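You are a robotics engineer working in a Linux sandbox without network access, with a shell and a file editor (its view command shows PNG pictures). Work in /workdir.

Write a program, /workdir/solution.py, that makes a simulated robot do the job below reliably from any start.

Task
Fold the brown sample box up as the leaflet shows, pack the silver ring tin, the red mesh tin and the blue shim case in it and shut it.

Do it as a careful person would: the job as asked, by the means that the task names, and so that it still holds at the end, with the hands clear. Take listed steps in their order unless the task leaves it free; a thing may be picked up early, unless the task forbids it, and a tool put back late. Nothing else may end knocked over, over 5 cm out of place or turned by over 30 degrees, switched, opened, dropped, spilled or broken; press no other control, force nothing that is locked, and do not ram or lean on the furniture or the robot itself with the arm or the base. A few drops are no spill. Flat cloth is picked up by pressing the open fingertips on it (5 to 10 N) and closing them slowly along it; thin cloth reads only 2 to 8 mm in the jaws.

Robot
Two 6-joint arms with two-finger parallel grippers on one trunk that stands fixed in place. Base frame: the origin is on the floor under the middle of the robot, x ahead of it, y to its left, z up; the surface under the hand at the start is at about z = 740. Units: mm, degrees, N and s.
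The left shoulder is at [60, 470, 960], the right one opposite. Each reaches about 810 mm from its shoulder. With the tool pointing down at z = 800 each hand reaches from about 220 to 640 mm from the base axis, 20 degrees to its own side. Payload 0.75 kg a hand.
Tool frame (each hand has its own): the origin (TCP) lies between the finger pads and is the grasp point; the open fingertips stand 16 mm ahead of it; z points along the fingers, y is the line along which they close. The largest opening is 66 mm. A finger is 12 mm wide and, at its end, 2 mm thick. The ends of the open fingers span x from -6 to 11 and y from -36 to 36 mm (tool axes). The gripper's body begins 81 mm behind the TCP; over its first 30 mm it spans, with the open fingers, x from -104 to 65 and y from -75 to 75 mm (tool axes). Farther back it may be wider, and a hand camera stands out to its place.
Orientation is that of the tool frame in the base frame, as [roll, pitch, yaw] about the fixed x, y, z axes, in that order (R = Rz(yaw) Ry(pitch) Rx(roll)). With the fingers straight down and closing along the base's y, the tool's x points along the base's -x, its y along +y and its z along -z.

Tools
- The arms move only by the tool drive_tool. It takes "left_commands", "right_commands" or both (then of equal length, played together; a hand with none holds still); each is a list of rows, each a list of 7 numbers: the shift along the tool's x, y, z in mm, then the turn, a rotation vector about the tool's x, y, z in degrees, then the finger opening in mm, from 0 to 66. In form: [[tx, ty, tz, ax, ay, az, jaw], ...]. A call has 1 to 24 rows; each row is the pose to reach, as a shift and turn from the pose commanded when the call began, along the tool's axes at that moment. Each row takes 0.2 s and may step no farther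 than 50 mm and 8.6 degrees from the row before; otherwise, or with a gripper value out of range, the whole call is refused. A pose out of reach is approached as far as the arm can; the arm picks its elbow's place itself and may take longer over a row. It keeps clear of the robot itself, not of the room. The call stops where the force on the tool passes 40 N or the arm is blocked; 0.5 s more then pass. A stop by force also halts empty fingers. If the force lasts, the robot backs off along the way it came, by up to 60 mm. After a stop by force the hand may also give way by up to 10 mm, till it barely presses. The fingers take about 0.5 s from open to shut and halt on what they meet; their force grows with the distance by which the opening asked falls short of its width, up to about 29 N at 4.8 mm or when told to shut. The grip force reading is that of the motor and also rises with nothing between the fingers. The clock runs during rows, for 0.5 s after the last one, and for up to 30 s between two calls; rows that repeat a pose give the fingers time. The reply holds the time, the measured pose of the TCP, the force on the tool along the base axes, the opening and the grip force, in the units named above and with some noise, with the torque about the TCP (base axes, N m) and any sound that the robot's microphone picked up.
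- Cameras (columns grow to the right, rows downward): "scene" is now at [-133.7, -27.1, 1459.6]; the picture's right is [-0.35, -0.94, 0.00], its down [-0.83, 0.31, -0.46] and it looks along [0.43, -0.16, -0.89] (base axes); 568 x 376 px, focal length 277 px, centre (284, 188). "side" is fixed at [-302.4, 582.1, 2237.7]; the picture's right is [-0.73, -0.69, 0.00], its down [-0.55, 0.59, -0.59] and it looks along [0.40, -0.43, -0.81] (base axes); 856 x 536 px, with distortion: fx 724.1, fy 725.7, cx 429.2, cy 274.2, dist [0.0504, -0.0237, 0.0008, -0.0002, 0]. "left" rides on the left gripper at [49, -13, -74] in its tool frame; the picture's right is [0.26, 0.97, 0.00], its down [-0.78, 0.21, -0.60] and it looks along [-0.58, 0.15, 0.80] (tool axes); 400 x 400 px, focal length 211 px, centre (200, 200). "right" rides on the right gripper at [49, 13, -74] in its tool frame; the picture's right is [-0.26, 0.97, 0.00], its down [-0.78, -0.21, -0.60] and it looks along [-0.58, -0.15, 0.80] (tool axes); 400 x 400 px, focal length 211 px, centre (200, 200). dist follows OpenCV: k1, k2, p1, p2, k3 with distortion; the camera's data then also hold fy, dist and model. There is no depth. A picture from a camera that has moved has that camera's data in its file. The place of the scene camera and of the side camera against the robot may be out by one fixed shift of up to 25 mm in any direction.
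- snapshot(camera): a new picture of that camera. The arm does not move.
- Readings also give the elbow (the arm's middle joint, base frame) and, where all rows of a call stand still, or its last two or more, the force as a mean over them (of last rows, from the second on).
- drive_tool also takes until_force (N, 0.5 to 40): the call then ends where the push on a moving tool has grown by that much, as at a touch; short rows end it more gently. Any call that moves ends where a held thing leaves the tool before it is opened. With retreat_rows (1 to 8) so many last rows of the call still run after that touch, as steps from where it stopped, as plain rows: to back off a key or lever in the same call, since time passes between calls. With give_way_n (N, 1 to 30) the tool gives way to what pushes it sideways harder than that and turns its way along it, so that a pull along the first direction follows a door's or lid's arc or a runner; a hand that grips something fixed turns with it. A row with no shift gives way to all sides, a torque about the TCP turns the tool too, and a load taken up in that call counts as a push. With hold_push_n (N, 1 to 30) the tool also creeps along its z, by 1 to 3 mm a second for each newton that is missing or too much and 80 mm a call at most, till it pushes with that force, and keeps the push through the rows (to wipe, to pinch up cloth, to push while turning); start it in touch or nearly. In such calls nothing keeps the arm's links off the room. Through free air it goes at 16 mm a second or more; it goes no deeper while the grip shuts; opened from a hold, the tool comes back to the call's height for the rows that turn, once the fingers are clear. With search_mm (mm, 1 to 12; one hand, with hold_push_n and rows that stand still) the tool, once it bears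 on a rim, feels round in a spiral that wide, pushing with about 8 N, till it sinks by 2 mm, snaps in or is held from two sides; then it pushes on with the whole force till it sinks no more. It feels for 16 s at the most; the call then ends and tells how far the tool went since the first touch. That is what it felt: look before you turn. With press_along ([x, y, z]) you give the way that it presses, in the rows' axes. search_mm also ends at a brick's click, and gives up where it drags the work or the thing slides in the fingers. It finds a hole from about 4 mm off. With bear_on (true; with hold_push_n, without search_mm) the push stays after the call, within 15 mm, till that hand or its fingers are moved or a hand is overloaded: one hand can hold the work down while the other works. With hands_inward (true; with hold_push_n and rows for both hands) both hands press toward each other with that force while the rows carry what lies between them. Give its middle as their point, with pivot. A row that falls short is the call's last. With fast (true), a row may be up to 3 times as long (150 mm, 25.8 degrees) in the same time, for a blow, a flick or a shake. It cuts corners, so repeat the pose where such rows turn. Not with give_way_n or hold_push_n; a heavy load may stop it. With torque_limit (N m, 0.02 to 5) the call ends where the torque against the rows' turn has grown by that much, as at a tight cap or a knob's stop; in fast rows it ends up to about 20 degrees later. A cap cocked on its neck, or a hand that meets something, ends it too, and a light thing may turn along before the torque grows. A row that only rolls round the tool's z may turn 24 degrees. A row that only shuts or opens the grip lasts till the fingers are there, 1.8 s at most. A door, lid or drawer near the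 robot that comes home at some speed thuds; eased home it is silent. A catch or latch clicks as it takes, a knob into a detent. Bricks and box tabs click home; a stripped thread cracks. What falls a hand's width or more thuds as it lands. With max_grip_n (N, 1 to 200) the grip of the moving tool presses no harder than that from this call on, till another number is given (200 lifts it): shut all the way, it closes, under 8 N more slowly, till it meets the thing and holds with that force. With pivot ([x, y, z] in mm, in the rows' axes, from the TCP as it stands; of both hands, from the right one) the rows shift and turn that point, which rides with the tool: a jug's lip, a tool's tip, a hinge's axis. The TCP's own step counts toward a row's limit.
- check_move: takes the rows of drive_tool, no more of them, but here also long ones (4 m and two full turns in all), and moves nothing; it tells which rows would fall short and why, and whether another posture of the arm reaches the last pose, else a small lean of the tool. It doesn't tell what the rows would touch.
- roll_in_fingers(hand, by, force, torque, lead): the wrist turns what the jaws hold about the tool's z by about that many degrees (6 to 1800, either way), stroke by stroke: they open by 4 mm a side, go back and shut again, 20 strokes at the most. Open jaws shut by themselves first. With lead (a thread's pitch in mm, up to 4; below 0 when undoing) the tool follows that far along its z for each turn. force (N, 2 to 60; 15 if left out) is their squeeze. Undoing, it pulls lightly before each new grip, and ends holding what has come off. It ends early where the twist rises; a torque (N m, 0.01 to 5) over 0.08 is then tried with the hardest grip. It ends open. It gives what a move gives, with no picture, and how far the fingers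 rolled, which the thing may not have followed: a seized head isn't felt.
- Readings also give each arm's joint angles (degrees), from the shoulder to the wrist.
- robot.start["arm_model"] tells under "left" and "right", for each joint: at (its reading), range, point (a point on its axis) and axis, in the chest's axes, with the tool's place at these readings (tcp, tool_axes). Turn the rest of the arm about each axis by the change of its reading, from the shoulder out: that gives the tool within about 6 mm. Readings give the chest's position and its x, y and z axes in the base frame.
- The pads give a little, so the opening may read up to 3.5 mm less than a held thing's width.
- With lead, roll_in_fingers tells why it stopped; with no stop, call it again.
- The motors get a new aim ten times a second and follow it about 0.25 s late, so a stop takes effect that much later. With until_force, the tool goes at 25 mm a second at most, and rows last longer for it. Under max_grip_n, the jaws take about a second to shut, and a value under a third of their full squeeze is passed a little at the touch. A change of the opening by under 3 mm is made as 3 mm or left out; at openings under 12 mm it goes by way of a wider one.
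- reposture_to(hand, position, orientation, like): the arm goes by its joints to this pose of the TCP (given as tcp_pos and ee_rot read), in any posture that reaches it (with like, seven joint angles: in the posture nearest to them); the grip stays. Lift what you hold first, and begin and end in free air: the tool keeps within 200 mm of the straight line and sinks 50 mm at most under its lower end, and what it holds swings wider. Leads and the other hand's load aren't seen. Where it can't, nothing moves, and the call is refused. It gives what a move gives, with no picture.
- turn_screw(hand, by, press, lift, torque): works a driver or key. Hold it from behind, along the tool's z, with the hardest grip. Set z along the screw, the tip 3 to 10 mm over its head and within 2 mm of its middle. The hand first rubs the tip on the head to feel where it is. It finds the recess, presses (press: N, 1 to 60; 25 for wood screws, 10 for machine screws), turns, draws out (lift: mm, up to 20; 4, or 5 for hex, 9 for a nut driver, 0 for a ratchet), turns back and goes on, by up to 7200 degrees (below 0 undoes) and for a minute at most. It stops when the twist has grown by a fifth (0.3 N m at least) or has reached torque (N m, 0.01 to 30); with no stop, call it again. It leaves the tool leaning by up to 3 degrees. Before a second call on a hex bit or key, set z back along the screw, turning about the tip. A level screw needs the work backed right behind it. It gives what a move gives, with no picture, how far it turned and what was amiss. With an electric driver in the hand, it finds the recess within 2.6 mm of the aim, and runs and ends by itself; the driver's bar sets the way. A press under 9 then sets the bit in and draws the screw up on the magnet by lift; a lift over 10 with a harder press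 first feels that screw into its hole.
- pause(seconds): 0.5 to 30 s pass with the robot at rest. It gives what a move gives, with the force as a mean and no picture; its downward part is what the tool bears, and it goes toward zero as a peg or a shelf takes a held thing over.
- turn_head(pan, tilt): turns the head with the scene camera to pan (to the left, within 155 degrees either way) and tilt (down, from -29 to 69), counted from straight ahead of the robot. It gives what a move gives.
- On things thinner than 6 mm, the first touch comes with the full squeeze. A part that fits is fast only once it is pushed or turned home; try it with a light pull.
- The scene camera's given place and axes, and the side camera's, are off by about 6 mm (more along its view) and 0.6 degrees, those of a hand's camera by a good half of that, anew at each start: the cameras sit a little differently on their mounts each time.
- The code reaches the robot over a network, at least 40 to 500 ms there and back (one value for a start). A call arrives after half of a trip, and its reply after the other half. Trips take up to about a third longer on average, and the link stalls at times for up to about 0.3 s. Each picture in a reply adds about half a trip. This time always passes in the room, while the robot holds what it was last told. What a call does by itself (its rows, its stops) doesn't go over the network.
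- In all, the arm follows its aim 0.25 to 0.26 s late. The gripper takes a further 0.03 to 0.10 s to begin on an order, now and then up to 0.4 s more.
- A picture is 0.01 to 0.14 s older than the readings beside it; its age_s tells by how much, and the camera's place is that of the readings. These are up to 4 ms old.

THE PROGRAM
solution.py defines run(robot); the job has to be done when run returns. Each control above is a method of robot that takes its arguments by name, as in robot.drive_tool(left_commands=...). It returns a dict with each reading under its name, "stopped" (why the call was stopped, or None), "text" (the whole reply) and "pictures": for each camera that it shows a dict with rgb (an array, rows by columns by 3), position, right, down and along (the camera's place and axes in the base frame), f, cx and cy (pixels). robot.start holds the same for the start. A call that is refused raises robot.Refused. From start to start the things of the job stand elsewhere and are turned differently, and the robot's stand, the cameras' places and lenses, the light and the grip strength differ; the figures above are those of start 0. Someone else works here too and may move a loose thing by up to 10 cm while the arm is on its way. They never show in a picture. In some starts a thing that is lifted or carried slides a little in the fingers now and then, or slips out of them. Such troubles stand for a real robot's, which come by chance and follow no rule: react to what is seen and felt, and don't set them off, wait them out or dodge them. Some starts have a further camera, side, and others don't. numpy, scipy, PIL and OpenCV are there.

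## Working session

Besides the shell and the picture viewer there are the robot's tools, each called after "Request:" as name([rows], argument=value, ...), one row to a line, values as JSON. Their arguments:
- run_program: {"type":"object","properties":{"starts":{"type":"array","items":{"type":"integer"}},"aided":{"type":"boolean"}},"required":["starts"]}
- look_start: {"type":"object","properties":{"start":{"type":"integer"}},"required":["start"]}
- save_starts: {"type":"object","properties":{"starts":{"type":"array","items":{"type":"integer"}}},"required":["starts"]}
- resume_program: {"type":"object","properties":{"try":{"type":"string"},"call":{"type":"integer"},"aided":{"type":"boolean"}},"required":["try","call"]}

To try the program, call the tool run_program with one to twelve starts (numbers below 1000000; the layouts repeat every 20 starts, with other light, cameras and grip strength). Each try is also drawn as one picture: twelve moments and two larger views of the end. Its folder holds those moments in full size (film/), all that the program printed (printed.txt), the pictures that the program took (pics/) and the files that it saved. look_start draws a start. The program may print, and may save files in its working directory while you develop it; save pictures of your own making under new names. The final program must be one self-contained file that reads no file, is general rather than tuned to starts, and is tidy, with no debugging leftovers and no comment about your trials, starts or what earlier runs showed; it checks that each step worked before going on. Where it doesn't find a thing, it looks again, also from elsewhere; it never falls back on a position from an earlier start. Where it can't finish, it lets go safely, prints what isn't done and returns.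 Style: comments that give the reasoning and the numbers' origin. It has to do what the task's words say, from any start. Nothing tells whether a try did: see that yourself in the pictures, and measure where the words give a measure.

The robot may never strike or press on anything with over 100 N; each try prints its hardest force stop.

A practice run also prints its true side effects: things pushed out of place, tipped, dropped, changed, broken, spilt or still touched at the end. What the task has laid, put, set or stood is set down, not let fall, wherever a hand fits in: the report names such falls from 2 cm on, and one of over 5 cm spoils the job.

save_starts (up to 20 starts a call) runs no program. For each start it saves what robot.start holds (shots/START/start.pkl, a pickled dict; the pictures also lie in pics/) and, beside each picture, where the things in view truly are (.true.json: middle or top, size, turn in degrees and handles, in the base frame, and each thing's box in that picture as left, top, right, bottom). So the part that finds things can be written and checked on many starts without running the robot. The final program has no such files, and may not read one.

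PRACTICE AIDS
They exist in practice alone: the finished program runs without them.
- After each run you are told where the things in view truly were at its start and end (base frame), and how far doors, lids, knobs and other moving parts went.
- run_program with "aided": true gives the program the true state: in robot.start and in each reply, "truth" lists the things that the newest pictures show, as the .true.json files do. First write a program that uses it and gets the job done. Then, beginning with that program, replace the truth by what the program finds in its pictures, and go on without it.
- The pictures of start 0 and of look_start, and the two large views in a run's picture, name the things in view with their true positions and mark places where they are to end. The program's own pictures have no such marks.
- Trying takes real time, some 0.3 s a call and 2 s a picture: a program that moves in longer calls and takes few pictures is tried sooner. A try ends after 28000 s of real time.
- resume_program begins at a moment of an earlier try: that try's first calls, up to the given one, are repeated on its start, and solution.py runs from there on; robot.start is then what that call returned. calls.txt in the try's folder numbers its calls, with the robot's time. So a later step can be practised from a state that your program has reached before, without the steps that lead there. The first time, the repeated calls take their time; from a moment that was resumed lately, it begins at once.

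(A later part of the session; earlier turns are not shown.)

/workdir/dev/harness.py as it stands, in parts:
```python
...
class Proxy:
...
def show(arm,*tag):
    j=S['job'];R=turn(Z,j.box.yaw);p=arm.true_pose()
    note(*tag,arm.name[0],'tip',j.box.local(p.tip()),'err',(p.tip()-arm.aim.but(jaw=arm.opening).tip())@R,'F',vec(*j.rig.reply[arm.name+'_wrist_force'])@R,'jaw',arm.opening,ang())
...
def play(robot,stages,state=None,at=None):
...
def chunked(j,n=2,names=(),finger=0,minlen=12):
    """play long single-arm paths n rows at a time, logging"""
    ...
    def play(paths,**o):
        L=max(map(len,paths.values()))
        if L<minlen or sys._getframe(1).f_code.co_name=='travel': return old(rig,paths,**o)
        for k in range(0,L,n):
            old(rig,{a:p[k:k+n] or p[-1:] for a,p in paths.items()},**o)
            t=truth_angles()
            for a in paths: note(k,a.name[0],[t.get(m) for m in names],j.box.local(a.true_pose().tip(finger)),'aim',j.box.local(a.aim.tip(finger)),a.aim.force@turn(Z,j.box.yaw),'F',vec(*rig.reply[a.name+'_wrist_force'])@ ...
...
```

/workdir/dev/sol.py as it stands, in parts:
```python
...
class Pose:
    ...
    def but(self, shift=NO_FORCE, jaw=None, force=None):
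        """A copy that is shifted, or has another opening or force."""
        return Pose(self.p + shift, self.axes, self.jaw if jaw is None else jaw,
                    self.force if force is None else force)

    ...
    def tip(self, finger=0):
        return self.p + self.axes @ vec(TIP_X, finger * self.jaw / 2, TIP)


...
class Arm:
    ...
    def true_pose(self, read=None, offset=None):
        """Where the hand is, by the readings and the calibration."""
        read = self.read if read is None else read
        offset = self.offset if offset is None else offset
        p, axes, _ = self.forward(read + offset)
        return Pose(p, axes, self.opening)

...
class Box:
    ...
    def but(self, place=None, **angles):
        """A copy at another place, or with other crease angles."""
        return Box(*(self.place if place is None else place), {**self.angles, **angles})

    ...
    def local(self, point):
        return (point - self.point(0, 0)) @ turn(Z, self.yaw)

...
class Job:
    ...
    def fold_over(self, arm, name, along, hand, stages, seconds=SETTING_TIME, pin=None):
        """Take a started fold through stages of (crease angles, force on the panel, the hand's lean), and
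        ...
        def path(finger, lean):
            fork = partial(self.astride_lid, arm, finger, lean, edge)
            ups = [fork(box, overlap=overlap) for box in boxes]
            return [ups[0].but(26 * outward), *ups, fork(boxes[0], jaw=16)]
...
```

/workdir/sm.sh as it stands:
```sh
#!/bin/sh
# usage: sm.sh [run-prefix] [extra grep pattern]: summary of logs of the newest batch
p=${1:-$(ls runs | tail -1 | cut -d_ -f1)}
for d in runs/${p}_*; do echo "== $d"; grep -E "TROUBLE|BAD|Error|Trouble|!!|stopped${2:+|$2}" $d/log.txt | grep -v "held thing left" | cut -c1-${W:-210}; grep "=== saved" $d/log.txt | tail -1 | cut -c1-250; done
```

Request:
run_program(starts=[55,56,57,58,59,60,61,62], aided=true)

```text
start 55: the program ran to its end; ended at 589 s after 214 calls; force stops 0; side effects: none; picture: runs/077_start55/film.png
truly, at the start (base frame, mm): brown sample box middle [394.0, -175.0, 741.0], turned -110.0 degrees; silver ring tin middle [281.0, 9.0, 749.0], turned -98.0 degrees; brown sample box inside top [395.0, -175.0, 743.0], turned -110.0 degrees; red mesh tin middle [260.0, -428.0, 749.0], turned -96.0 degrees; blue shim case middle [504.0, 41.0, 749.0], turned -83.0 degrees; brown sample box left front ear middle [344.0, -37.0, 741.0], turned to -0.0 degrees (shut 90.0, open 0.0); brown sample box inner wall middle [262.0, -127.0, 741.0], turned to 0.0 degrees (shut 90.0, open 0.0); brown sample box wall top middle [285.0, -135.0, 741.0], turned to -0.0 degrees (shut 90.0, open 0.0); brown sample box front wall middle [308.0, -144.0, 741.0], turned to -0.0 degrees (shut 90.0, open 0.0); brown sample box right side middle [355.0, -281.0, 741.0], turned to 0.0 degrees (shut 90.0, open 0.0); brown sample box left side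 middle [432.0, -68.0, 741.0], turned to 0.0 degrees (shut 90.0, open 0.0); brown sample box right back ear middle [440.0, -311.0, 741.0], turned to 0.0 degrees (shut 90.0, open 0.0); brown sample box right front ear middle [268.0, -250.0, 741.0], turned to -0.0 degrees (shut 90.0, open 0.0); brown sample box right lid wing middle [527.0, -332.0, 741.0], turned to 0.0 degrees (shut 90.0, open 0.0); brown sample box back wall middle [479.0, -205.0, 741.0], turned to -0.0 degrees (shut 90.0, open 0.0); brown sample box left back ear middle [516.0, -99.0, 741.0], turned to 0.0 degrees (shut 90.0, open 0.0)
truly, at the end (base frame, mm): brown sample box middle [404.0, -96.0, 742.0], turned -93.0 degrees; silver ring tin middle [255.0, 101.0, 749.0], turned -67.0 degrees; brown sample box inside top [405.0, -96.0, 743.0], turned -93.0 degrees; red mesh tin middle [260.0, -428.0, 749.0], turned -96.0 degrees; blue shim case middle [333.0, 103.0, 749.0], turned -90.0 degrees; brown sample box right front ear middle [307.0, -190.0, 763.0], turned to -14.7 degrees (shut 90.0, open 0.0); brown sample box right side middle [399.0, -188.0, 763.0], turned to 87.1 degrees (shut 90.0, open 0.0); brown sample box left front ear middle [317.0, 21.0, 749.0], turned to 0.1 degrees (shut 90.0, open 0.0); brown sample box right back ear middle [488.0, -199.0, 763.0], turned to -14.7 degrees (shut 90.0, open 0.0); brown sample box wall top middle [288.0, -90.0, 742.0], turned to -0.0 degrees (shut 90.0, open 0.0); brown sample box inner wall middle [264.0, -88.0, 742.0], turned to -0.0 degrees (shut 90.0, open 0.0); brown sample box front wall middle [313.0, -91.0, 742.0], turned to 0.1 degrees (shut 90.0, open 0.0); brown sample box left side middle [409.0, 16.0, 749.0], turned to 20.8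 degrees (shut 90.0, open 0.0); brown sample box left back ear middle [499.0, 11.0, 749.0], turned to 0.0 degrees (shut 90.0, open 0.0); brown sample box back wall middle [494.0, -100.0, 742.0], turned to 0.0 degrees (shut 90.0, open 0.0); brown sample box right lid wing middle [577.0, -208.0, 742.0], turned to 0.0 degrees (shut 90.0, open 0.0)
truly, parts that move: brown sample box left front ear turns from 90 (shut) to 0 (open) degrees: -0 at the start, -0 to 0.1 on the way, 0.1 at the end; brown sample box inner wall turns from 90 (shut) to 0 (open) degrees: 0 at the start, 0 to 0 on the way, -0 at the end; brown sample box wall top turns from 90 (shut) to 0 (open) degrees: -0 at the start, -0 to -0 on the way, -0 at the end; brown sample box front wall turns from 90 (shut) to 0 (open) degrees: -0 at the start, -0 to 0.1 on the way, 0.1 at the end; brown sample box right side turns from 90 (shut) to 0 (open) degrees: 0 at the start, 0 to 147.3 on the way, 87.1 at the end; brown sample box left side turns from 90 (shut) to 0 (open) degrees: 0 at the start, 0 to 47.9 on the way, 20.8 at the end; brown sample box right back ear turns from 90 (shut) to 0 (open) degrees: 0 at the start, -31.4 to 0.1 on the way, -14.7 at the end; brown sample box right front ear turns from 90 (shut) to 0 (open) degrees: -0 at the start, -31.4 to 0.1 on the way, -14.7 at the end
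raise_side: the left side does not stand
raise_side: the left side does not stand
raise_side: the left side does not stand
raise_side: the left side does not stand

start 56: the program ran to its end; ended at 1431 s after 496 calls; force stops 0; side effects: none; picture: runs/077_start56/film.png
truly, at the start (base frame, mm): brown sample box middle [366.0, -154.0, 741.0], turned -95.0 degrees; silver ring tin middle [317.0, 134.0, 749.0], turned -72.0 degrees; brown sample box inside top [368.0, -154.0, 743.0], turned -95.0 degrees; red mesh tin middle [253.0, -381.0, 749.0], turned -65.0 degrees; blue shim case middle [476.0, 77.0, 749.0], turned -56.0 degrees; sample box leaflet middle [600.0, -517.0, 873.0], turned -98.0 degrees; brown sample box left front ear middle [283.0, -34.0, 741.0], turned to -0.0 degrees (shut 90.0, open 0.0); brown sample box right back ear middle [446.0, -274.0, 741.0], turned to 0.0 degrees (shut 90.0, open 0.0); brown sample box right side middle [357.0, -267.0, 741.0], turned to 0.0 degrees (shut 90.0, open 0.0); brown sample box left side middle [376.0, -41.0, 741.0], turned to 0.0 degrees (shut 90.0, open 0.0); brown sample box right lid wing middle [536.0, -272.0, 741.0], turned to 0.0 degrees (shut 90.0, open 0.0); brown sample box right front ear middle [264.0, -259.0, 741.0], turned to -0.0 degrees (shut 90.0, open 0.0); brown sample box front wall middle [276.0, -146.0, 741.0], turned to -0.0 degrees (shut 90.0, open 0.0); brown sample box wall top middle [251.0, -144.0, 741.0], turned to -0.0 degrees (shut 90.0, open 0.0); brown sample box inner wall middle [227.0, -142.0, 741.0], turned to 0.0 degrees (shut 90.0, open 0.0); brown sample box left back ear middle [465.0, -49.0, 741.0], turned to 0.0 degrees (shut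 90.0, open 0.0)
truly, at the end (base frame, mm): brown sample box middle [301.0, -2.0, 741.0], turned -79.0 degrees; silver ring tin middle [280.0, 43.0, 752.0], turned -103.0 degrees; brown sample box inside top [302.0, -2.0, 743.0], turned -79.0 degrees; red mesh tin middle [294.0, -57.0, 752.0], turned -36.0 degrees; brown sample box left side middle [283.0, 88.0, 763.0], turned to 89.7 degrees (shut 90.0, open 0.0); brown sample box left lid wing middle [290.0, 83.0, 765.0], turned to 94.7 degrees (shut 90.0, open 0.0); brown sample box left back ear middle [353.0, 76.0, 763.0], turned to 89.3 degrees (shut 90.0, open 0.0); brown sample box left front ear middle [224.0, 49.0, 763.0], turned to 89.5 degrees (shut 90.0, open 0.0); brown sample box lid middle [308.0, -1.0, 781.0], turned to 95.6 degrees (shut 90.0, open 0.0); brown sample box back wall middle [370.0, 11.0, 763.0], turned to 87.3 degrees (shut 90.0, open 0.0); brown sample box right side middle [318.0, -92.0, 763.0], turned to 90.1 degrees (shut 90.0, open 0.0); brown sample box wall top middle [236.0, -15.0, 785.0], turned to 89.4 degrees (shut 90.0, open 0.0); brown sample box right lid wing middle [322.0, -87.0, 765.0], turned to 89.6 degrees (shut 90.0, open 0.0); brown sample box right front ear middle [248.0, -78.0, 763.0], turned to 89.5 degrees (shut 90.0, open 0.0); brown sample box inner wall middle [240.0, -14.0, 763.0], turned to 89.6 degrees (shut 90.0, open 0.0); brown sample box lid flap middle [244.0, -13.0, 761.0], turned to 83.9 degrees (shut 90.0, open 0.0)
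truly, parts that move: brown sample box left front ear turns from 90 (shut) to 0 (open) degrees: -0 at the start, -35.5 to 145.1 on the way, 89.5 at the end; brown sample box right back ear turns from 90 (shut) to 0 (open) degrees: 0 at the start, -43.8 to 143.9 on the way, 89.4 at the end; brown sample box right side turns from 90 (shut) to 0 (open) degrees: 0 at the start, 0 to 150.3 on the way, 90.1 at the end; brown sample box left side turns from 90 (shut) to 0 (open) degrees: 0 at the start, 0 to 148.3 on the way, 89.7 at the end; brown sample box right lid wing turns from 90 (shut) to 0 (open) degrees: 0 at the start, 0 to 151.6 on the way, 89.6 at the end; brown sample box right front ear turns from 90 (shut) to 0 (open) degrees: -0 at the start, -43.9 to 140.3 on the way, 89.5 at the end; brown sample box front wall turns from 90 (shut) to 0 (open) degrees: -0 at the start, -0.1 to 90.8 on the way, 89.3 at the end; brown sample box wall top turns from 90 (shut) to 0 (open) degrees: -0 at the start, -0.1 to 97.8 on the way, 89.4 at the end

start 57: the program ran to its end; ended at 1473 s after 493 calls; force stops 0; side effects: none; picture: runs/077_start57/film.png
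truly, at the start (base frame, mm): brown sample box middle [336.0, -136.0, 741.0], turned -100.0 degrees; silver ring tin middle [268.0, 105.0, 749.0], turned -117.0 degrees; brown sample box inside top [338.0, -137.0, 743.0], turned -100.0 degrees; red mesh tin middle [222.0, -355.0, 749.0], turned -121.0 degrees; blue shim case middle [506.0, 29.0, 749.0], turned -63.0 degrees; brown sample box right back ear middle [406.0, -263.0, 741.0], turned to 0.0 degrees (shut 90.0, open 0.0); brown sample box right side middle [317.0, -248.0, 741.0], turned to 0.0 degrees (shut 90.0, open 0.0); brown sample box left front ear middle [263.0, -10.0, 741.0], turned to -0.0 degrees (shut 90.0, open 0.0); brown sample box left side middle [355.0, -25.0, 741.0], turned to 0.0 degrees (shut 90.0, open 0.0); brown sample box right lid wing middle [495.0, -268.0, 741.0], turned to 0.0 degrees (shut 90.0, open 0.0); brown sample box right front ear middle [226.0, -232.0, 741.0], turned to -0.0 degrees (shut 90.0, open 0.0); sample box leaflet middle [550.0, -504.0, 873.0], turned -82.0 degrees; brown sample box back wall middle [426.0, -152.0, 741.0], turned to -0.0 degrees (shut 90.0, open 0.0); brown sample box front wall middle [247.0, -121.0, 741.0], turned to -0.0 degrees (shut 90.0, open 0.0); brown sample box left back ear middle [444.0, -40.0, 741.0], turned to 0.0 degrees (shut 90.0, open 0.0); brown sample box wall top middle [222.0, -117.0, 741.0], turned to -0.0 degrees (shut 90.0, open 0.0)
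truly, at the end (base frame, mm): brown sample box middle [307.0, 2.0, 741.0], turned -81.0 degrees; silver ring tin middle [285.0, 48.0, 752.0], turned -150.0 degrees; brown sample box inside top [309.0, 3.0, 743.0], turned -81.0 degrees; red mesh tin middle [299.0, -52.0, 752.0], turned 177.0 degrees; blue shim case middle [336.0, 2.0, 752.0], turned -80.0 degrees; brown sample box left side middle [293.0, 93.0, 763.0], turned to 89.5 degrees (shut 90.0, open 0.0); brown sample box left lid wing middle [297.0, 87.0, 765.0], turned to 95.9 degrees (shut 90.0, open 0.0); brown sample box left back ear middle [362.0, 79.0, 763.0], turned to 89.5 degrees (shut 90.0, open 0.0); brown sample box left front ear middle [232.0, 56.0, 763.0], turned to 89.5 degrees (shut 90.0, open 0.0); brown sample box lid middle [312.0, 3.0, 781.0], turned to 93.4 degrees (shut 90.0, open 0.0); brown sample box wall top middle [242.0, -8.0, 785.0], turned to 89.8 degrees (shut 90.0, open 0.0); brown sample box back wall middle [376.0, 13.0, 763.0], turned to 89.6 degrees (shut 90.0, open 0.0); brown sample box right side middle [321.0, -88.0, 763.0], turned to 89.5 degrees (shut 90.0, open 0.0); brown sample box inner wall middle [246.0, -7.0, 763.0], turned to 89.3 degrees (shut 90.0, open 0.0); brown sample box right lid wing middle [324.0, -80.0, 765.0], turned to 99.9 degrees (shut 90.0, open 0.0); brown sample box lid flap middle [249.0, -7.0, 761.0], turned to 86.7 degrees (shut 90.0, open 0.0)
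truly, parts that move: brown sample box right back ear turns from 90 (shut) to 0 (open) degrees: 0 at the start, -35.7 to 141.1 on the way, 89.5 at the end; brown sample box right side turns from 90 (shut) to 0 (open) degrees: 0 at the start, 0 to 148.3 on the way, 89.5 at the end; brown sample box left front ear turns from 90 (shut) to 0 (open) degrees: -0 at the start, -32.5 to 145.4 on the way, 89.5 at the end; brown sample box left side turns from 90 (shut) to 0 (open) degrees: 0 at the start, 0 to 147.6 on the way, 89.5 at the end; brown sample box right lid wing turns from 90 (shut) to 0 (open) degrees: 0 at the start, 0 to 167.8 on the way, 99.9 at the end; brown sample box right front ear turns from 90 (shut) to 0 (open) degrees: -0 at the start, -35.7 to 140 on the way, 89.5 at the end; brown sample box back wall turns from 90 (shut) to 0 (open) degrees: -0 at the start, -0.6 to 90.6 on the way, 89.6 at the end; brown sample box front wall turns from 90 (shut) to 0 (open) degrees: -0 at the start, -0.1 to 91.2 on the way, 89.3 at the end

start 58: the program ran to its end; ended at 1520 s after 521 calls; force stops 0; side effects: none; picture: runs/077_start58/film.png
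truly, at the start (base frame, mm): brown sample box middle [285.0, -132.0, 741.0], turned -68.0 degrees; silver ring tin middle [285.0, 70.0, 749.0], turned -78.0 degrees; brown sample box inside top [287.0, -131.0, 743.0], turned -68.0 degrees; red mesh tin middle [289.0, -380.0, 749.0], turned -95.0 degrees; blue shim case middle [450.0, 107.0, 749.0], turned -94.0 degrees; brown sample box right side middle [327.0, -237.0, 741.0], turned to 0.0 degrees (shut 90.0, open 0.0); brown sample box right front ear middle [241.0, -271.0, 741.0], turned to -0.0 degrees (shut 90.0, open 0.0); brown sample box right back ear middle [411.0, -203.0, 741.0], turned to 0.0 degrees (shut 90.0, open 0.0); brown sample box left back ear middle [327.0, 6.0, 741.0], turned to 0.0 degrees (shut 90.0, open 0.0); brown sample box left side middle [243.0, -27.0, 741.0], turned to 0.0 degrees (shut 90.0, open 0.0); brown sample box left lid wing middle [413.0, 30.0, 741.0], turned to 0.0 degrees (shut 90.0, open 0.0); brown sample box right lid wing middle [490.0, -161.0, 741.0], turned to 0.0 degrees (shut 90.0, open 0.0); brown sample box front wall middle [201.0, -166.0, 741.0], turned to -0.0 degrees (shut 90.0, open 0.0); brown sample box back wall middle [369.0, -98.0, 741.0], turned to -0.0 degrees (shut 90.0, open 0.0); brown sample box wall top middle [178.0, -175.0, 741.0], turned to -0.0 degrees (shut 90.0, open 0.0); sample box leaflet middle [593.0, -499.0, 873.0], turned -98.0 degrees
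truly, at the end (base frame, mm): brown sample box middle [301.0, -5.0, 741.0], turned -80.0 degrees; silver ring tin middle [277.0, 43.0, 752.0], turned -48.0 degrees; brown sample box inside top [303.0, -4.0, 743.0], turned -80.0 degrees; red mesh tin middle [292.0, -60.0, 752.0], turned -80.0 degrees; blue shim case middle [329.0, -2.0, 752.0], turned -80.0 degrees; brown sample box left side middle [285.0, 86.0, 763.0], turned to 89.7 degrees (shut 90.0, open 0.0); brown sample box left lid wing middle [291.0, 81.0, 765.0], turned to 95.3 degrees (shut 90.0, open 0.0); brown sample box left back ear middle [354.0, 73.0, 763.0], turned to 89.3 degrees (shut 90.0, open 0.0); brown sample box left front ear middle [225.0, 48.0, 763.0], turned to 89.5 degrees (shut 90.0, open 0.0); brown sample box lid middle [308.0, -3.0, 781.0], turned to 95.6 degrees (shut 90.0, open 0.0); brown sample box right side middle [317.0, -95.0, 763.0], turned to 89.9 degrees (shut 90.0, open 0.0); brown sample box back wall middle [370.0, 7.0, 763.0], turned to 87.3 degrees (shut 90.0, open 0.0); brown sample box right lid wing middle [321.0, -89.0, 765.0], turned to 90.9 degrees (shut 90.0, open 0.0); brown sample box wall top middle [236.0, -16.0, 784.0], turned to 90.9 degrees (shut 90.0, open 0.0); brown sample box right front ear middle [247.0, -79.0, 763.0], turned to 89.5 degrees (shut 90.0, open 0.0); brown sample box inner wall middle [240.0, -15.0, 763.0], turned to 88.2 degrees (shut 90.0, open 0.0)
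truly, parts that move: brown sample box right side turns from 90 (shut) to 0 (open) degrees: 0 at the start, 0 to 150.5 on the way, 89.9 at the end; brown sample box right front ear turns from 90 (shut) to 0 (open) degrees: -0 at the start, -44.8 to 140.4 on the way, 89.5 at the end; brown sample box right back ear turns from 90 (shut) to 0 (open) degrees: 0 at the start, -44.7 to 143.6 on the way, 89.4 at the end; brown sample box left back ear turns from 90 (shut) to 0 (open) degrees: 0 at the start, -33.6 to 139.6 on the way, 89.3 at the end; brown sample box left side turns from 90 (shut) to 0 (open) degrees: 0 at the start, 0 to 147.8 on the way, 89.7 at the end; brown sample box left lid wing turns from 90 (shut) to 0 (open) degrees: 0 at the start, 0 to 160.8 on the way, 95.3 at the end; brown sample box right lid wing turns from 90 (shut) to 0 (open) degrees: 0 at the start, 0 to 153.5 on the way, 90.9 at the end; brown sample box front wall turns from 90 (shut) to 0 (open) degrees: -0 at the start, -0 to 91.1 on the way, 89.3 at the end

start 59: the program ran to its end; ended at 1508 s after 515 calls; force stops 0; side effects: none; picture: runs/077_start59/film.png
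truly, at the start (base frame, mm): brown sample box middle [379.0, -114.0, 741.0], turned -92.0 degrees; silver ring tin middle [316.0, 52.0, 749.0], turned -119.0 degrees; brown sample box inside top [381.0, -114.0, 743.0], turned -92.0 degrees; red mesh tin middle [270.0, -371.0, 749.0], turned -110.0 degrees; blue shim case middle [537.0, 42.0, 749.0], turned -113.0 degrees; brown sample box left side middle [384.0, -1.0, 741.0], turned to 0.0 degrees (shut 90.0, open 0.0); brown sample box left front ear middle [291.0, 3.0, 741.0], turned to -0.0 degrees (shut 90.0, open 0.0); brown sample box right side middle [374.0, -227.0, 741.0], turned to 0.0 degrees (shut 90.0, open 0.0); brown sample box right back ear middle [464.0, -230.0, 741.0], turned to 0.0 degrees (shut 90.0, open 0.0); brown sample box left back ear middle [474.0, -5.0, 741.0], turned to 0.0 degrees (shut 90.0, open 0.0); brown sample box right front ear middle [282.0, -223.0, 741.0], turned to -0.0 degrees (shut 90.0, open 0.0); brown sample box front wall middle [288.0, -110.0, 741.0], turned to -0.0 degrees (shut 90.0, open 0.0); brown sample box wall top middle [264.0, -109.0, 741.0], turned to -0.0 degrees (shut 90.0, open 0.0); brown sample box right lid wing middle [554.0, -224.0, 741.0], turned to 0.0 degrees (shut 90.0, open 0.0); brown sample box inner wall middle [239.0, -108.0, 741.0], turned to 0.0 degrees (shut 90.0, open 0.0); brown sample box back wall middle [470.0, -118.0, 741.0], turned to -0.0 degrees (shut 90.0, open 0.0)
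truly, at the end (base frame, mm): brown sample box middle [302.0, -7.0, 741.0], turned -79.0 degrees; silver ring tin middle [280.0, 40.0, 752.0], turned -150.0 degrees; brown sample box inside top [303.0, -7.0, 743.0], turned -79.0 degrees; red mesh tin middle [293.0, -64.0, 752.0], turned -80.0 degrees; blue shim case middle [332.0, -7.0, 752.0], turned -80.0 degrees; brown sample box left side middle [284.0, 83.0, 763.0], turned to 89.7 degrees (shut 90.0, open 0.0); brown sample box left lid wing middle [290.0, 78.0, 766.0], turned to 94.7 degrees (shut 90.0, open 0.0); brown sample box left back ear middle [354.0, 71.0, 763.0], turned to 89.3 degrees (shut 90.0, open 0.0); brown sample box left front ear middle [225.0, 44.0, 763.0], turned to 89.5 degrees (shut 90.0, open 0.0); brown sample box lid middle [309.0, -6.0, 782.0], turned to 95.2 degrees (shut 90.0, open 0.0); brown sample box right side middle [319.0, -97.0, 763.0], turned to 89.7 degrees (shut 90.0, open 0.0); brown sample box right lid wing middle [323.0, -90.0, 766.0], turned to 95.7 degrees (shut 90.0, open 0.0); brown sample box right front ear middle [249.0, -83.0, 763.0], turned to 89.5 degrees (shut 90.0, open 0.0); brown sample box back wall middle [371.0, 6.0, 763.0], turned to 87.3 degrees (shut 90.0, open 0.0); brown sample box wall top middle [237.0, -20.0, 785.0], turned to 89.5 degrees (shut 90.0, open 0.0); brown sample box lid flap middle [245.0, -18.0, 762.0], turned to 84.4 degrees (shut 90.0, open 0.0)
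truly, parts that move: brown sample box left side turns from 90 (shut) to 0 (open) degrees: 0 at the start, 0 to 148.4 on the way, 89.7 at the end; brown sample box left front ear turns from 90 (shut) to 0 (open) degrees: -0 at the start, -36.1 to 143.8 on the way, 89.5 at the end; brown sample box right side turns from 90 (shut) to 0 (open) degrees: 0 at the start, 0 to 147.3 on the way, 89.7 at the end; brown sample box right back ear turns from 90 (shut) to 0 (open) degrees: 0 at the start, -31.1 to 145.5 on the way, 89.3 at the end; brown sample box left back ear turns from 90 (shut) to 0 (open) degrees: 0 at the start, -36 to 137.7 on the way, 89.3 at the end; brown sample box right front ear turns from 90 (shut) to 0 (open) degrees: -0 at the start, -31.1 to 139.3 on the way, 89.5 at the end; brown sample box front wall turns from 90 (shut) to 0 (open) degrees: -0 at the start, -0.1 to 91.2 on the way, 89.3 at the end; brown sample box wall top turns from 90 (shut) to 0 (open) degrees: -0 at the start, -0.4 to 98.1 on the way, 89.5 at the end

start 60: the program ran to its end; ended at 1546 s after 502 calls; force stops 0; side effects: none; picture: runs/077_start60/film.png
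truly, at the start (base frame, mm): brown sample box middle [336.0, -141.0, 741.0], turned -76.0 degrees; silver ring tin middle [269.0, 116.0, 749.0], turned -93.0 degrees; brown sample box inside top [338.0, -141.0, 743.0], turned -76.0 degrees; red mesh tin middle [301.0, -361.0, 749.0], turned -104.0 degrees; blue shim case middle [430.0, 79.0, 749.0], turned -66.0 degrees; brown sample box right front ear middle [272.0, -273.0, 741.0], turned to -0.0 degrees (shut 90.0, open 0.0); brown sample box right side middle [363.0, -251.0, 741.0], turned to 0.0 degrees (shut 90.0, open 0.0); brown sample box left side middle [310.0, -31.0, 741.0], turned to 0.0 degrees (shut 90.0, open 0.0); brown sample box right back ear middle [450.0, -230.0, 741.0], turned to 0.0 degrees (shut 90.0, open 0.0); brown sample box front wall middle [248.0, -162.0, 741.0], turned to -0.0 degrees (shut 90.0, open 0.0); brown sample box wall top middle [224.0, -168.0, 741.0], turned to -0.0 degrees (shut 90.0, open 0.0); brown sample box left front ear middle [220.0, -53.0, 741.0], turned to -0.0 degrees (shut 90.0, open 0.0); brown sample box inner wall middle [200.0, -174.0, 741.0], turned to 0.0 degrees (shut 90.0, open 0.0); brown sample box left back ear middle [398.0, -10.0, 741.0], turned to 0.0 degrees (shut 90.0, open 0.0); brown sample box back wall middle [425.0, -120.0, 741.0], turned to -0.0 degrees (shut 90.0, open 0.0); brown sample box left lid wing middle [486.0, 1.0, 741.0], turned to 0.0 degrees (shut 90.0, open 0.0)
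truly, at the end (base frame, mm): brown sample box middle [301.0, 4.0, 741.0], turned -81.0 degrees; silver ring tin middle [279.0, 51.0, 752.0], turned -95.0 degrees; brown sample box inside top [303.0, 4.0, 743.0], turned -81.0 degrees; red mesh tin middle [294.0, -51.0, 752.0], turned -89.0 degrees; blue shim case middle [331.0, 2.0, 752.0], turned -80.0 degrees; brown sample box left side middle [286.0, 94.0, 763.0], turned to 89.5 degrees (shut 90.0, open 0.0); brown sample box left lid wing middle [291.0, 88.0, 765.0], turned to 97.8 degrees (shut 90.0, open 0.0); brown sample box left back ear middle [355.0, 81.0, 763.0], turned to 89.4 degrees (shut 90.0, open 0.0); brown sample box left front ear middle [226.0, 57.0, 763.0], turned to 89.5 degrees (shut 90.0, open 0.0); brown sample box lid middle [307.0, 5.0, 781.0], turned to 94.3 degrees (shut 90.0, open 0.0); brown sample box back wall middle [370.0, 15.0, 763.0], turned to 88.7 degrees (shut 90.0, open 0.0); brown sample box wall top middle [236.0, -7.0, 785.0], turned to 86.2 degrees (shut 90.0, open 0.0); brown sample box right side middle [316.0, -87.0, 763.0], turned to 89.9 degrees (shut 90.0, open 0.0); brown sample box inner wall middle [240.0, -7.0, 764.0], turned to 92.8 degrees (shut 90.0, open 0.0); brown sample box lid flap middle [244.0, -6.0, 761.0], turned to 85.6 degrees (shut 90.0, open 0.0); brown sample box front wall middle [233.0, -8.0, 763.0], turned to 89.3 degrees (shut 90.0, open 0.0)
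truly, parts that move: brown sample box right front ear turns from 90 (shut) to 0 (open) degrees: -0 at the start, -42.9 to 139.7 on the way, 89.5 at the end; brown sample box right side turns from 90 (shut) to 0 (open) degrees: 0 at the start, 0 to 150.1 on the way, 89.9 at the end; brown sample box left side turns from 90 (shut) to 0 (open) degrees: 0 at the start, 0 to 147.1 on the way, 89.5 at the end; brown sample box right back ear turns from 90 (shut) to 0 (open) degrees: 0 at the start, -42.9 to 145.1 on the way, 89.5 at the end; brown sample box front wall turns from 90 (shut) to 0 (open) degrees: -0 at the start, -0.1 to 90.8 on the way, 89.3 at the end; brown sample box wall top turns from 90 (shut) to 0 (open) degrees: -0 at the start, -0 to 98 on the way, 86.2 at the end; brown sample box left front ear turns from 90 (shut) to 0 (open) degrees: -0 at the start, -30.3 to 140.4 on the way, 89.5 at the end; brown sample box inner wall turns from 90 (shut) to 0 (open) degrees: 0 at the start, 0 to 106.2 on the way, 92.8 at the end

start 61: the program ran to its end; ended at 1465 s after 506 calls; force stops 0; side effects: none; picture: runs/077_start61/film.png
truly, at the start (base frame, mm): brown sample box middle [294.0, -82.0, 741.0], turned -84.0 degrees; silver ring tin middle [272.0, 80.0, 749.0], turned -120.0 degrees; brown sample box inside top [296.0, -82.0, 743.0], turned -84.0 degrees; red mesh tin middle [373.0, -280.0, 749.0], turned -94.0 degrees; blue shim case middle [397.0, 102.0, 749.0], turned -68.0 degrees; brown sample box right back ear middle [395.0, -186.0, 741.0], turned to 0.0 degrees (shut 90.0, open 0.0); brown sample box right side middle [305.0, -195.0, 741.0], turned to 0.0 degrees (shut 90.0, open 0.0); brown sample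 box right lid wing middle [483.0, -167.0, 741.0], turned to 0.0 degrees (shut 90.0, open 0.0); brown sample box left side middle [283.0, 30.0, 741.0], turned to 0.0 degrees (shut 90.0, open 0.0); brown sample box left back ear middle [373.0, 39.0, 741.0], turned to 0.0 degrees (shut 90.0, open 0.0); sample box leaflet middle [594.0, -489.0, 873.0], turned -83.0 degrees; brown sample box left front ear middle [191.0, 21.0, 741.0], turned to -0.0 degrees (shut 90.0, open 0.0); brown sample box right front ear middle [213.0, -204.0, 741.0], turned to -0.0 degrees (shut 90.0, open 0.0); brown sample box back wall middle [385.0, -73.0, 741.0], turned to -0.0 degrees (shut 90.0, open 0.0); brown sample box lid middle [470.0, -65.0, 741.0], turned to -0.0 degrees (shut 90.0, open 0.0); brown sample box front wall middle [204.0, -91.0, 741.0], turned to -0.0 degrees (shut 90.0, open 0.0)
truly, at the end (base frame, mm): brown sample box middle [297.0, -1.0, 741.0], turned -80.0 degrees; silver ring tin middle [275.0, 45.0, 752.0], turned -136.0 degrees; brown sample box inside top [299.0, -1.0, 743.0], turned -80.0 degrees; red mesh tin middle [292.0, -53.0, 752.0], turned -125.0 degrees; blue shim case middle [327.0, 0.0, 752.0], turned -80.0 degrees; brown sample box left side middle [282.0, 89.0, 763.0], turned to 89.7 degrees (shut 90.0, open 0.0); brown sample box left lid wing middle [288.0, 83.0, 765.0], turned to 99.4 degrees (shut 90.0, open 0.0); brown sample box left back ear middle [351.0, 76.0, 763.0], turned to 89.4 degrees (shut 90.0, open 0.0); brown sample box left front ear middle [221.0, 51.0, 763.0], turned to 89.5 degrees (shut 90.0, open 0.0); brown sample box lid middle [304.0, 0.0, 781.0], turned to 95.4 degrees (shut 90.0, open 0.0); brown sample box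 back wall middle [366.0, 11.0, 763.0], turned to 87.5 degrees (shut 90.0, open 0.0); brown sample box wall top middle [232.0, -13.0, 785.0], turned to 88.3 degrees (shut 90.0, open 0.0); brown sample box right side middle [313.0, -92.0, 763.0], turned to 89.7 degrees (shut 90.0, open 0.0); brown sample box right lid wing middle [317.0, -85.0, 765.0], turned to 93.8 degrees (shut 90.0, open 0.0); brown sample box inner wall middle [236.0, -12.0, 764.0], turned to 90.8 degrees (shut 90.0, open 0.0); brown sample box lid flap middle [240.0, -11.0, 761.0], turned to 84.2 degrees (shut 90.0, open 0.0)
truly, parts that move: brown sample box right back ear turns from 90 (shut) to 0 (open) degrees: 0 at the start, -33.1 to 139 on the way, 89.6 at the end; brown sample box right side turns from 90 (shut) to 0 (open) degrees: 0 at the start, 0 to 147.7 on the way, 89.7 at the end; brown sample box right lid wing turns from 90 (shut) to 0 (open) degrees: 0 at the start, 0 to 158.2 on the way, 93.8 at the end; brown sample box left side turns from 90 (shut) to 0 (open) degrees: 0 at the start, 0 to 148.8 on the way, 89.7 at the end; brown sample box left back ear turns from 90 (shut) to 0 (open) degrees: 0 at the start, -37.9 to 140.9 on the way, 89.4 at the end; brown sample box left front ear turns from 90 (shut) to 0 (open) degrees: -0 at the start, -37.9 to 145.6 on the way, 89.5 at the end; brown sample box right front ear turns from 90 (shut) to 0 (open) degrees: -0 at the start, -33.1 to 140.6 on the way, 89.5 at the end; brown sample box back wall turns from 90 (shut) to 0 (open) degrees: -0 at the start, -0.6 to 90.6 on the way, 87.5 at the end

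start 62: the program ran to its end; ended at 1408 s after 484 calls; force stops 0; side effects: none; picture: runs/077_start62/film.png
truly, at the start (base frame, mm): brown sample box middle [340.0, -176.0, 741.0], turned -87.0 degrees; silver ring tin middle [226.0, 64.0, 749.0], turned -67.0 degrees; brown sample box inside top [342.0, -176.0, 743.0], turned -87.0 degrees; red mesh tin middle [407.0, -389.0, 749.0], turned -113.0 degrees; blue shim case middle [373.0, 60.0, 749.0], turned -58.0 degrees; brown sample box left side middle [335.0, -63.0, 741.0], turned to 0.0 degrees (shut 90.0, open 0.0); brown sample box left front ear middle [242.0, -67.0, 741.0], turned to -0.0 degrees (shut 90.0, open 0.0); brown sample box right side middle [346.0, -289.0, 741.0], turned to 0.0 degrees (shut 90.0, open 0.0); brown sample box right front ear middle [253.0, -293.0, 741.0], turned to -0.0 degrees (shut 90.0, open 0.0); brown sample box left back ear middle [425.0, -59.0, 741.0], turned to 0.0 degrees (shut 90.0, open 0.0); brown sample box right back ear middle [436.0, -284.0, 741.0], turned to 0.0 degrees (shut 90.0, open 0.0); brown sample box front wall middle [250.0, -180.0, 741.0], turned to -0.0 degrees (shut 90.0, open 0.0); brown sample box wall top middle [225.0, -181.0, 741.0], turned to -0.0 degrees (shut 90.0, open 0.0); brown sample box back wall middle [431.0, -171.0, 741.0], turned to -0.0 degrees (shut 90.0, open 0.0); brown sample box inner wall middle [200.0, -182.0, 741.0], turned to 0.0 degrees (shut 90.0, open 0.0); brown sample box left lid wing middle [514.0, -64.0, 741.0], turned to 0.0 degrees (shut 90.0, open 0.0)
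truly, at the end (base frame, mm): brown sample box middle [307.0, -6.0, 741.0], turned -79.0 degrees; silver ring tin middle [281.0, 41.0, 752.0], turned -112.0 degrees; brown sample box inside top [308.0, -6.0, 743.0], turned -79.0 degrees; red mesh tin middle [298.0, -62.0, 752.0], turned 158.0 degrees; blue shim case middle [336.0, -8.0, 752.0], turned -79.0 degrees; brown sample box left side middle [289.0, 84.0, 763.0], turned to 89.6 degrees (shut 90.0, open 0.0); brown sample box left lid wing middle [295.0, 79.0, 766.0], turned to 95.7 degrees (shut 90.0, open 0.0); brown sample box left back ear middle [358.0, 73.0, 763.0], turned to 89.3 degrees (shut 90.0, open 0.0); brown sample box left front ear middle [230.0, 45.0, 763.0], turned to 89.5 degrees (shut 90.0, open 0.0); brown sample box lid middle [314.0, -5.0, 782.0], turned to 94.7 degrees (shut 90.0, open 0.0); brown sample box right side middle [324.0, -96.0, 763.0], turned to 89.5 degrees (shut 90.0, open 0.0); brown sample box right lid wing middle [328.0, -88.0, 766.0], turned to 97.8 degrees (shut 90.0, open 0.0); brown sample box back wall middle [375.0, 8.0, 763.0], turned to 87.2 degrees (shut 90.0, open 0.0); brown sample box right front ear middle [254.0, -82.0, 763.0], turned to 89.5 degrees (shut 90.0, open 0.0); brown sample box wall top middle [242.0, -19.0, 785.0], turned to 87.6 degrees (shut 90.0, open 0.0); brown sample box lid flap middle [250.0, -17.0, 763.0], turned to 84.8 degrees (shut 90.0, open 0.0)
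truly, parts that move: brown sample box left side turns from 90 (shut) to 0 (open) degrees: 0 at the start, 0 to 147.1 on the way, 89.6 at the end; brown sample box left front ear turns from 90 (shut) to 0 (open) degrees: -0 at the start, -30.4 to 143.1 on the way, 89.5 at the end; brown sample box right side turns from 90 (shut) to 0 (open) degrees: 0 at the start, 0 to 147.2 on the way, 89.5 at the end; brown sample box right front ear turns from 90 (shut) to 0 (open) degrees: -0 at the start, -30.9 to 140 on the way, 89.5 at the end; brown sample box left back ear turns from 90 (shut) to 0 (open) degrees: 0 at the start, -30.4 to 138.6 on the way, 89.3 at the end; brown sample box right back ear turns from 90 (shut) to 0 (open) degrees: 0 at the start, -30.8 to 146.9 on the way, 89.3 at the end; brown sample box front wall turns from 90 (shut) to 0 (open) degrees: -0 at the start, -0.1 to 91.2 on the way, 89.3 at the end; brown sample box wall top turns from 90 (shut) to 0 (open) degrees: -0 at the start, -0 to 98.5 on the way, 87.6 at the end
```

```bash
cd /workdir; ./sm.sh 077 | grep -v "=== saved\|click, click" | cut -c1-130; awk '/###### 3 /,0' runs/077_start55/log.txt | grep -vE "locate|travel" | sed 's/rbe.*//' | cut -c1-165 | head -24; grep aside runs/077_start55/log.txt
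```

```text
== runs/077_start55
[147] TROUBLE raise_side the left side does not stand T[406, -101, 742] -4 t0 ls=9 rbe=-15 rfe=-15 rs=87
[174] TROUBLE raise_side the left side does not stand T[410, -100, 742] -7 t0 ls=28 rbe=-15 rfe=-15 rs=87
[200] TROUBLE raise_side the left side does not stand T[404, -97, 742] -3 t0 ls=28 rbe=-15 rfe=-15 rs=87
[214] TROUBLE raise_side the left side does not stand T[404, -96, 742] -3 t0 ls=21 rbe=-15 rfe=-15 rs=87
    raise Trouble(f"the {name} does not stand")
sol.Trouble: the left side does not stand
== runs/077_start56
[261] gauge {'top': (24, 23, 15.1)} BAD 1
[273] gauge {'front': (25, 25, 25.4), 'top': (54, 62, 54.4)} BAD 1
[281] gauge {'front': (52, 50, 51.8), 'top': (62, 64, 53.7)} BAD 1
[461] gauge {'back': (44, 39, 45.2), 'lid': (0, 9, 0.5)} BAD 1
== runs/077_start57
== runs/077_start58
== runs/077_start59
[379] gauge {'back': (12, 15, 11.7), 'flap': (65, 58, 64.6)} BAD 2
[480] gauge {'back': (48, 41, 46.3), 'lid': (0, 12, 4.6)} BAD 1
== runs/077_start60
[275] gauge {'front': (25, 25, 28.2), 'top': (54, 62, 54.5)} BAD 1
[468] gauge {'back': (46, 40, 45.2), 'lid': (0, 8, 0.4)} BAD 1
== runs/077_start61
== runs/077_start62
[121] ###### 3 the left side
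[125] gauge {'left side': (0, 2, 0.0)}  1
[130] bench l tip [-14.2 124.9  15. ] err [ 0.8 -0.2  1.5] F [-7.   3.9  4.7] jaw 38.8 T[405, -102, 741] -3 t0 
[132] kinked l tip [-14.9 114.   36.5] err [ 0.1  6.5 -9.1] F [-1.1 16.4 -0.3] jaw 40.3 T[405, -102, 741] -3 t0 ls=28 
[134] let go l tip [-15.8 135.8  42.5] err [-0.8  0.7 -3.1] F [ 7.2 -6.  -5. ] jaw 38.8 T[405, -102, 741] -3 t0 ls=18 
[137] gauge {'left side': (22, 18, 18.1)}  1
[139] folded l tip [-29.2  48.   29.2] err [-14.2  -6.8  -7.4] F [-3.8  4.7  3.7] jaw 38.8 T[406, -103, 741] -4 t0 ls=9 
[140] held l tip [-29.3  47.1  29. ] err [-14.3  -7.7  -7.5] F [-1.7  2.3  2.7] jaw 38.8 T[406, -103, 741] -4 t0 ls=9 
[141] released l tip [-16.6 102.2  69.8] err [-1.6 -0.4 -2.6] F [ 6.2 -5.8 -5. ] jaw 38.8 T[406, -103, 741] -4 t0 ls=9 
[144] gauge {'left side': (85, 10, 9.4)}  1
[147] TROUBLE raise_side the left side does not stand T[406, -101, 742] -4 t0 ls=9 
[151] gauge {'left side': (10, 12, 9.4)}  1
[156] bench l tip [-14.2 125.4  15.4] err [0.8 0.3 1.9] F [-6.9  5.9  7. ] jaw 39.4 T[407, -100, 741] -4 t0 ls=10 
[158] kinked l tip [-41.3  95.   28.9] err [-26.3 -12.5 -16.9] F [  3.3   1.9 -11.2] jaw 40.3 T[406, -100, 741] -4 t0 ls=44 
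[160] let go l tip [-15.8 134.9  43.6] err [-0.8 -0.1 -2.2] F [ 8.  -5.2 -5.4] jaw 39.4 T[407, -99, 741] -4 t0 ls=24 
[163] gauge {'left side': (22, 25, 23.7)}  1
[166] folded l tip [-30.2  46.9  28.2] err [-15.2  -7.9  -8.3] F [-5.7  7.6  3.6] jaw 38.8 T[409, -103, 741] -7 t0 ls=28 
[167] held l tip [-29.9  45.7  28.2] err [-14.9  -9.1  -8.3] F [-4.2  4.5  3. ] jaw 38.8 T[409, -102, 741] -7 t0 ls=28 
[168] released l tip [-15.8 102.6  68.8] err [-0.8 -0.  -3.5] F [ 7.3 -6.6 -5.9] jaw 38.8 T[409, -102, 741] -7 t0 ls=28 
[171] gauge {'left side': (85, 29, 28.3)}  2
[174] TROUBLE raise_side the left side does not stand T[410, -100, 742] -7 t0 ls=28 
[180] slid l tip [-65.9  68.    3.2] err [-3.5  1.  -0.6] F [ 6.7 -4.3  3.8] jaw 0.0 T[400, -95, 741] -1 t0 ls=28 
[180] slid r tip [141.7 -36.    4.6] err [-2.2  2.3  0.8] F [-5.  -7.4  5.7] jaw 0.0 T[400, -95, 741] -1 t0 ls=28 
[190] gauge {'left side': (29, 30, 28.3)}  1
[43] aside -51.09 [-9.8 18.9  1.1]
```

```bash
cd /workdir && for r in 066_start35 077_start57; do awk '/###### 3 /,/###### 4 /' runs/$r/log.txt | grep -E "bench|kinked|gauge|folded" | sed 's/lbe.*lfe=[-0-9]*//; s/rbe.*//' | cut -c1-150; done; grep -E "^\[[0-9]*\] (left|right) \[" runs/077_start55/log.txt runs/066_start35/log.txt -h; awk '/###### 3 /,/\[147\]/' runs/077_start55/log.txt | grep -E "locate|travel" | cut -c1-110 | head -5
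cat > solution.py <<'EOF'
import sys; sys.path.insert(0,'/workdir/dev')
from harness import *
def exp(j):
    rig,arm=j.rig,j.left; name='left side'
    j.box=j.box.but(**{name:18})
    old=j.travel
    def travel(a,p,**k):
        old(a,p,**k); show(a,'arrived',j.box.local(a.true_pose().tip(1))); chunked(j,2,[name],1,4)
    j.travel=travel
    try: j.fold_over(arm,name,-15,partial(j.across_hinge,name,1),[({},0,45),({name:70},9,45)],0.5)
    finally: del j.travel
def run(robot): play(robot,[exp],'/workdir/runs/077_start55/state_s02.pkl',at=('077_start55',136))
EOF
sed -n 134,139p runs/077_start55/calls.txt
```

```text
[127] gauge {'left side': (0, 1, 0.0)} 
[131] bench l tip [-14.9 124.1  15.6] err [ 0.1 -1.   2. ] F [-6.2  5.7  6.4] jaw 39.0 T[405, -105, 741] -2 t0 
[133] kinked l tip [-15.4 116.6  33.8] err [ -0.4   9.  -12.4] F [ 0.3 18.1 -2.2] jaw 40.5 T[405, -106, 741] -2 t0 ls=24 
[138] gauge {'left side': (22, 20, 19.4)} 
[140] folded l tip [-25.3  47.7  40.1] err [-10.3  -7.1   3.6] F [-7.5 12.2 14.5] jaw 38.5 T[405, -106, 741] -2 t0  ls=144 
[145] gauge {'left side': (85, 88, 87.3)} 
[129] gauge {'left side': (0, 0, 0.0)}  2
[133] bench l tip [-13.9 124.5  15.2] err [ 1.1 -0.6  1.6] F [-6.1  5.6  7.6] jaw 38.8 T[405, -47, 741] -3 t0 
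[135] kinked l tip [-15.9 105.   47.9] err [-0.9 -2.6  2.1] F [ 1.2 12.6  0.8] jaw 39.5 T[405, -48, 741] -3 t0 ls=46 
[140] gauge {'left side': (22, 26, 26.4)}  1
[142] folded l tip [-26.4  48.4  38.9] err [-11.4  -6.4   2.3] F [-9.3 11.9 14.5] jaw 38.5 T[405, -48, 741] -3 t0  ls=144 
[147] gauge {'left side': (85, 84, 87.5)}  1
[24] right [-0.9 -0.2  0.2  1.   1.  -0.5] [ 4.5 -0.4 -6.2 -0.1  0.1  0.1]
[43] left [-0.2 -0.2  0.2 -0.1  0.9  0.6] [ 1.  -0.6 -7.3 -0.1 -0.   0. ]
[24] right [ 0.1 -0.3  0.4  1.   1.  -0.5] [-2.4 -0.8  4.1 -0.2 -0.1  0.2] [1.8 1.  0.8 1.1 0.7 0.5 0.5]
[43] left [-0.2 -0.1  0.  -0.1  1.   0.4] [-1.5  1.2  4.6  0.1  0.1 -0.3] [2.  0.7 0.7 1.2 0.8 0.5 0.4 1.3 0.9 0.8 0.8 0.4 0.9 0.7]
[125] locate [ 1.1 -0.8  0.4] [ 399.9 -101.    -3.3] 0.97 154 T[405, -102, 741] -3 t0 rbe=-15 rfe=-15 rs=87
[125] locate [ 0.6  0.6 -0.1] [ 399.9 -100.4   -3.4] 0.97 155 T[405, -102, 741] -3 t0 rbe=-15 rfe=-15 rs=87
[137] locate [-0.3 -0.5  0.1] [ 399.6 -100.8   -3.2] 0.96 128 T[405, -102, 741] -3 t0 ls=18 rbe=-15 rfe=-15 rs
[137] locate [-0.  -0.1  0. ] [ 399.6 -100.9   -3.2] 0.96 129 T[405, -102, 741] -3 t0 ls=18 rbe=-15 rfe=-15 rs
[144] locate [ 1.9 -0.9 -1.1] [ 401.5 -101.9   -4.3] 0.64 119 T[406, -103, 741] -4 t0 ls=9 rbe=-15 rfe=-15 rs=
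134 314.5 s drive_tool
135 319.9 s drive_tool
136 321.9 s drive_tool
137 322.0 s snapshot
138 327.3 s drive_tool
139 332.1 s drive_tool
```

```bash
cd /workdir && ls src && cat solution.py && cat dev/stub.py && wc -l src/*
```

```text
10_geometry.py
20_arm.py
30_box.py
40_vision.py
50_items.py
60_job.py
62_items.py
64_hold.py
66_fold.py
68_lid.py
69_main.py
import sys; sys.path.insert(0,'/workdir/dev')
from harness import *
def exp(j):
    rig,arm=j.rig,j.left; name='left side'
    j.box=j.box.but(**{name:18})
    old=j.travel
    def travel(a,p,**k):
        old(a,p,**k); show(a,'arrived',j.box.local(a.true_pose().tip(1))); chunked(j,2,[name],1,4)
    j.travel=travel
    try: j.fold_over(arm,name,-15,partial(j.across_hinge,name,1),[({},0,45),({name:70},9,45)],0.5)
    finally: del j.travel
def run(robot): play(robot,[exp],'/workdir/runs/077_start55/state_s02.pkl',at=('077_start55',136))
import sys; sys.path.insert(0,'/workdir/dev')
from harness import *
def run(robot): whole(robot,tries=4)
   110 src/10_geometry.py
   349 src/20_arm.py
   182 src/30_box.py
   303 src/40_vision.py
    93 src/50_items.py
   224 src/60_job.py
   247 src/62_items.py
   131 src/64_hold.py
   331 src/66_fold.py
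   287 src/68_lid.py
    32 src/69_main.py
  2289 total
```

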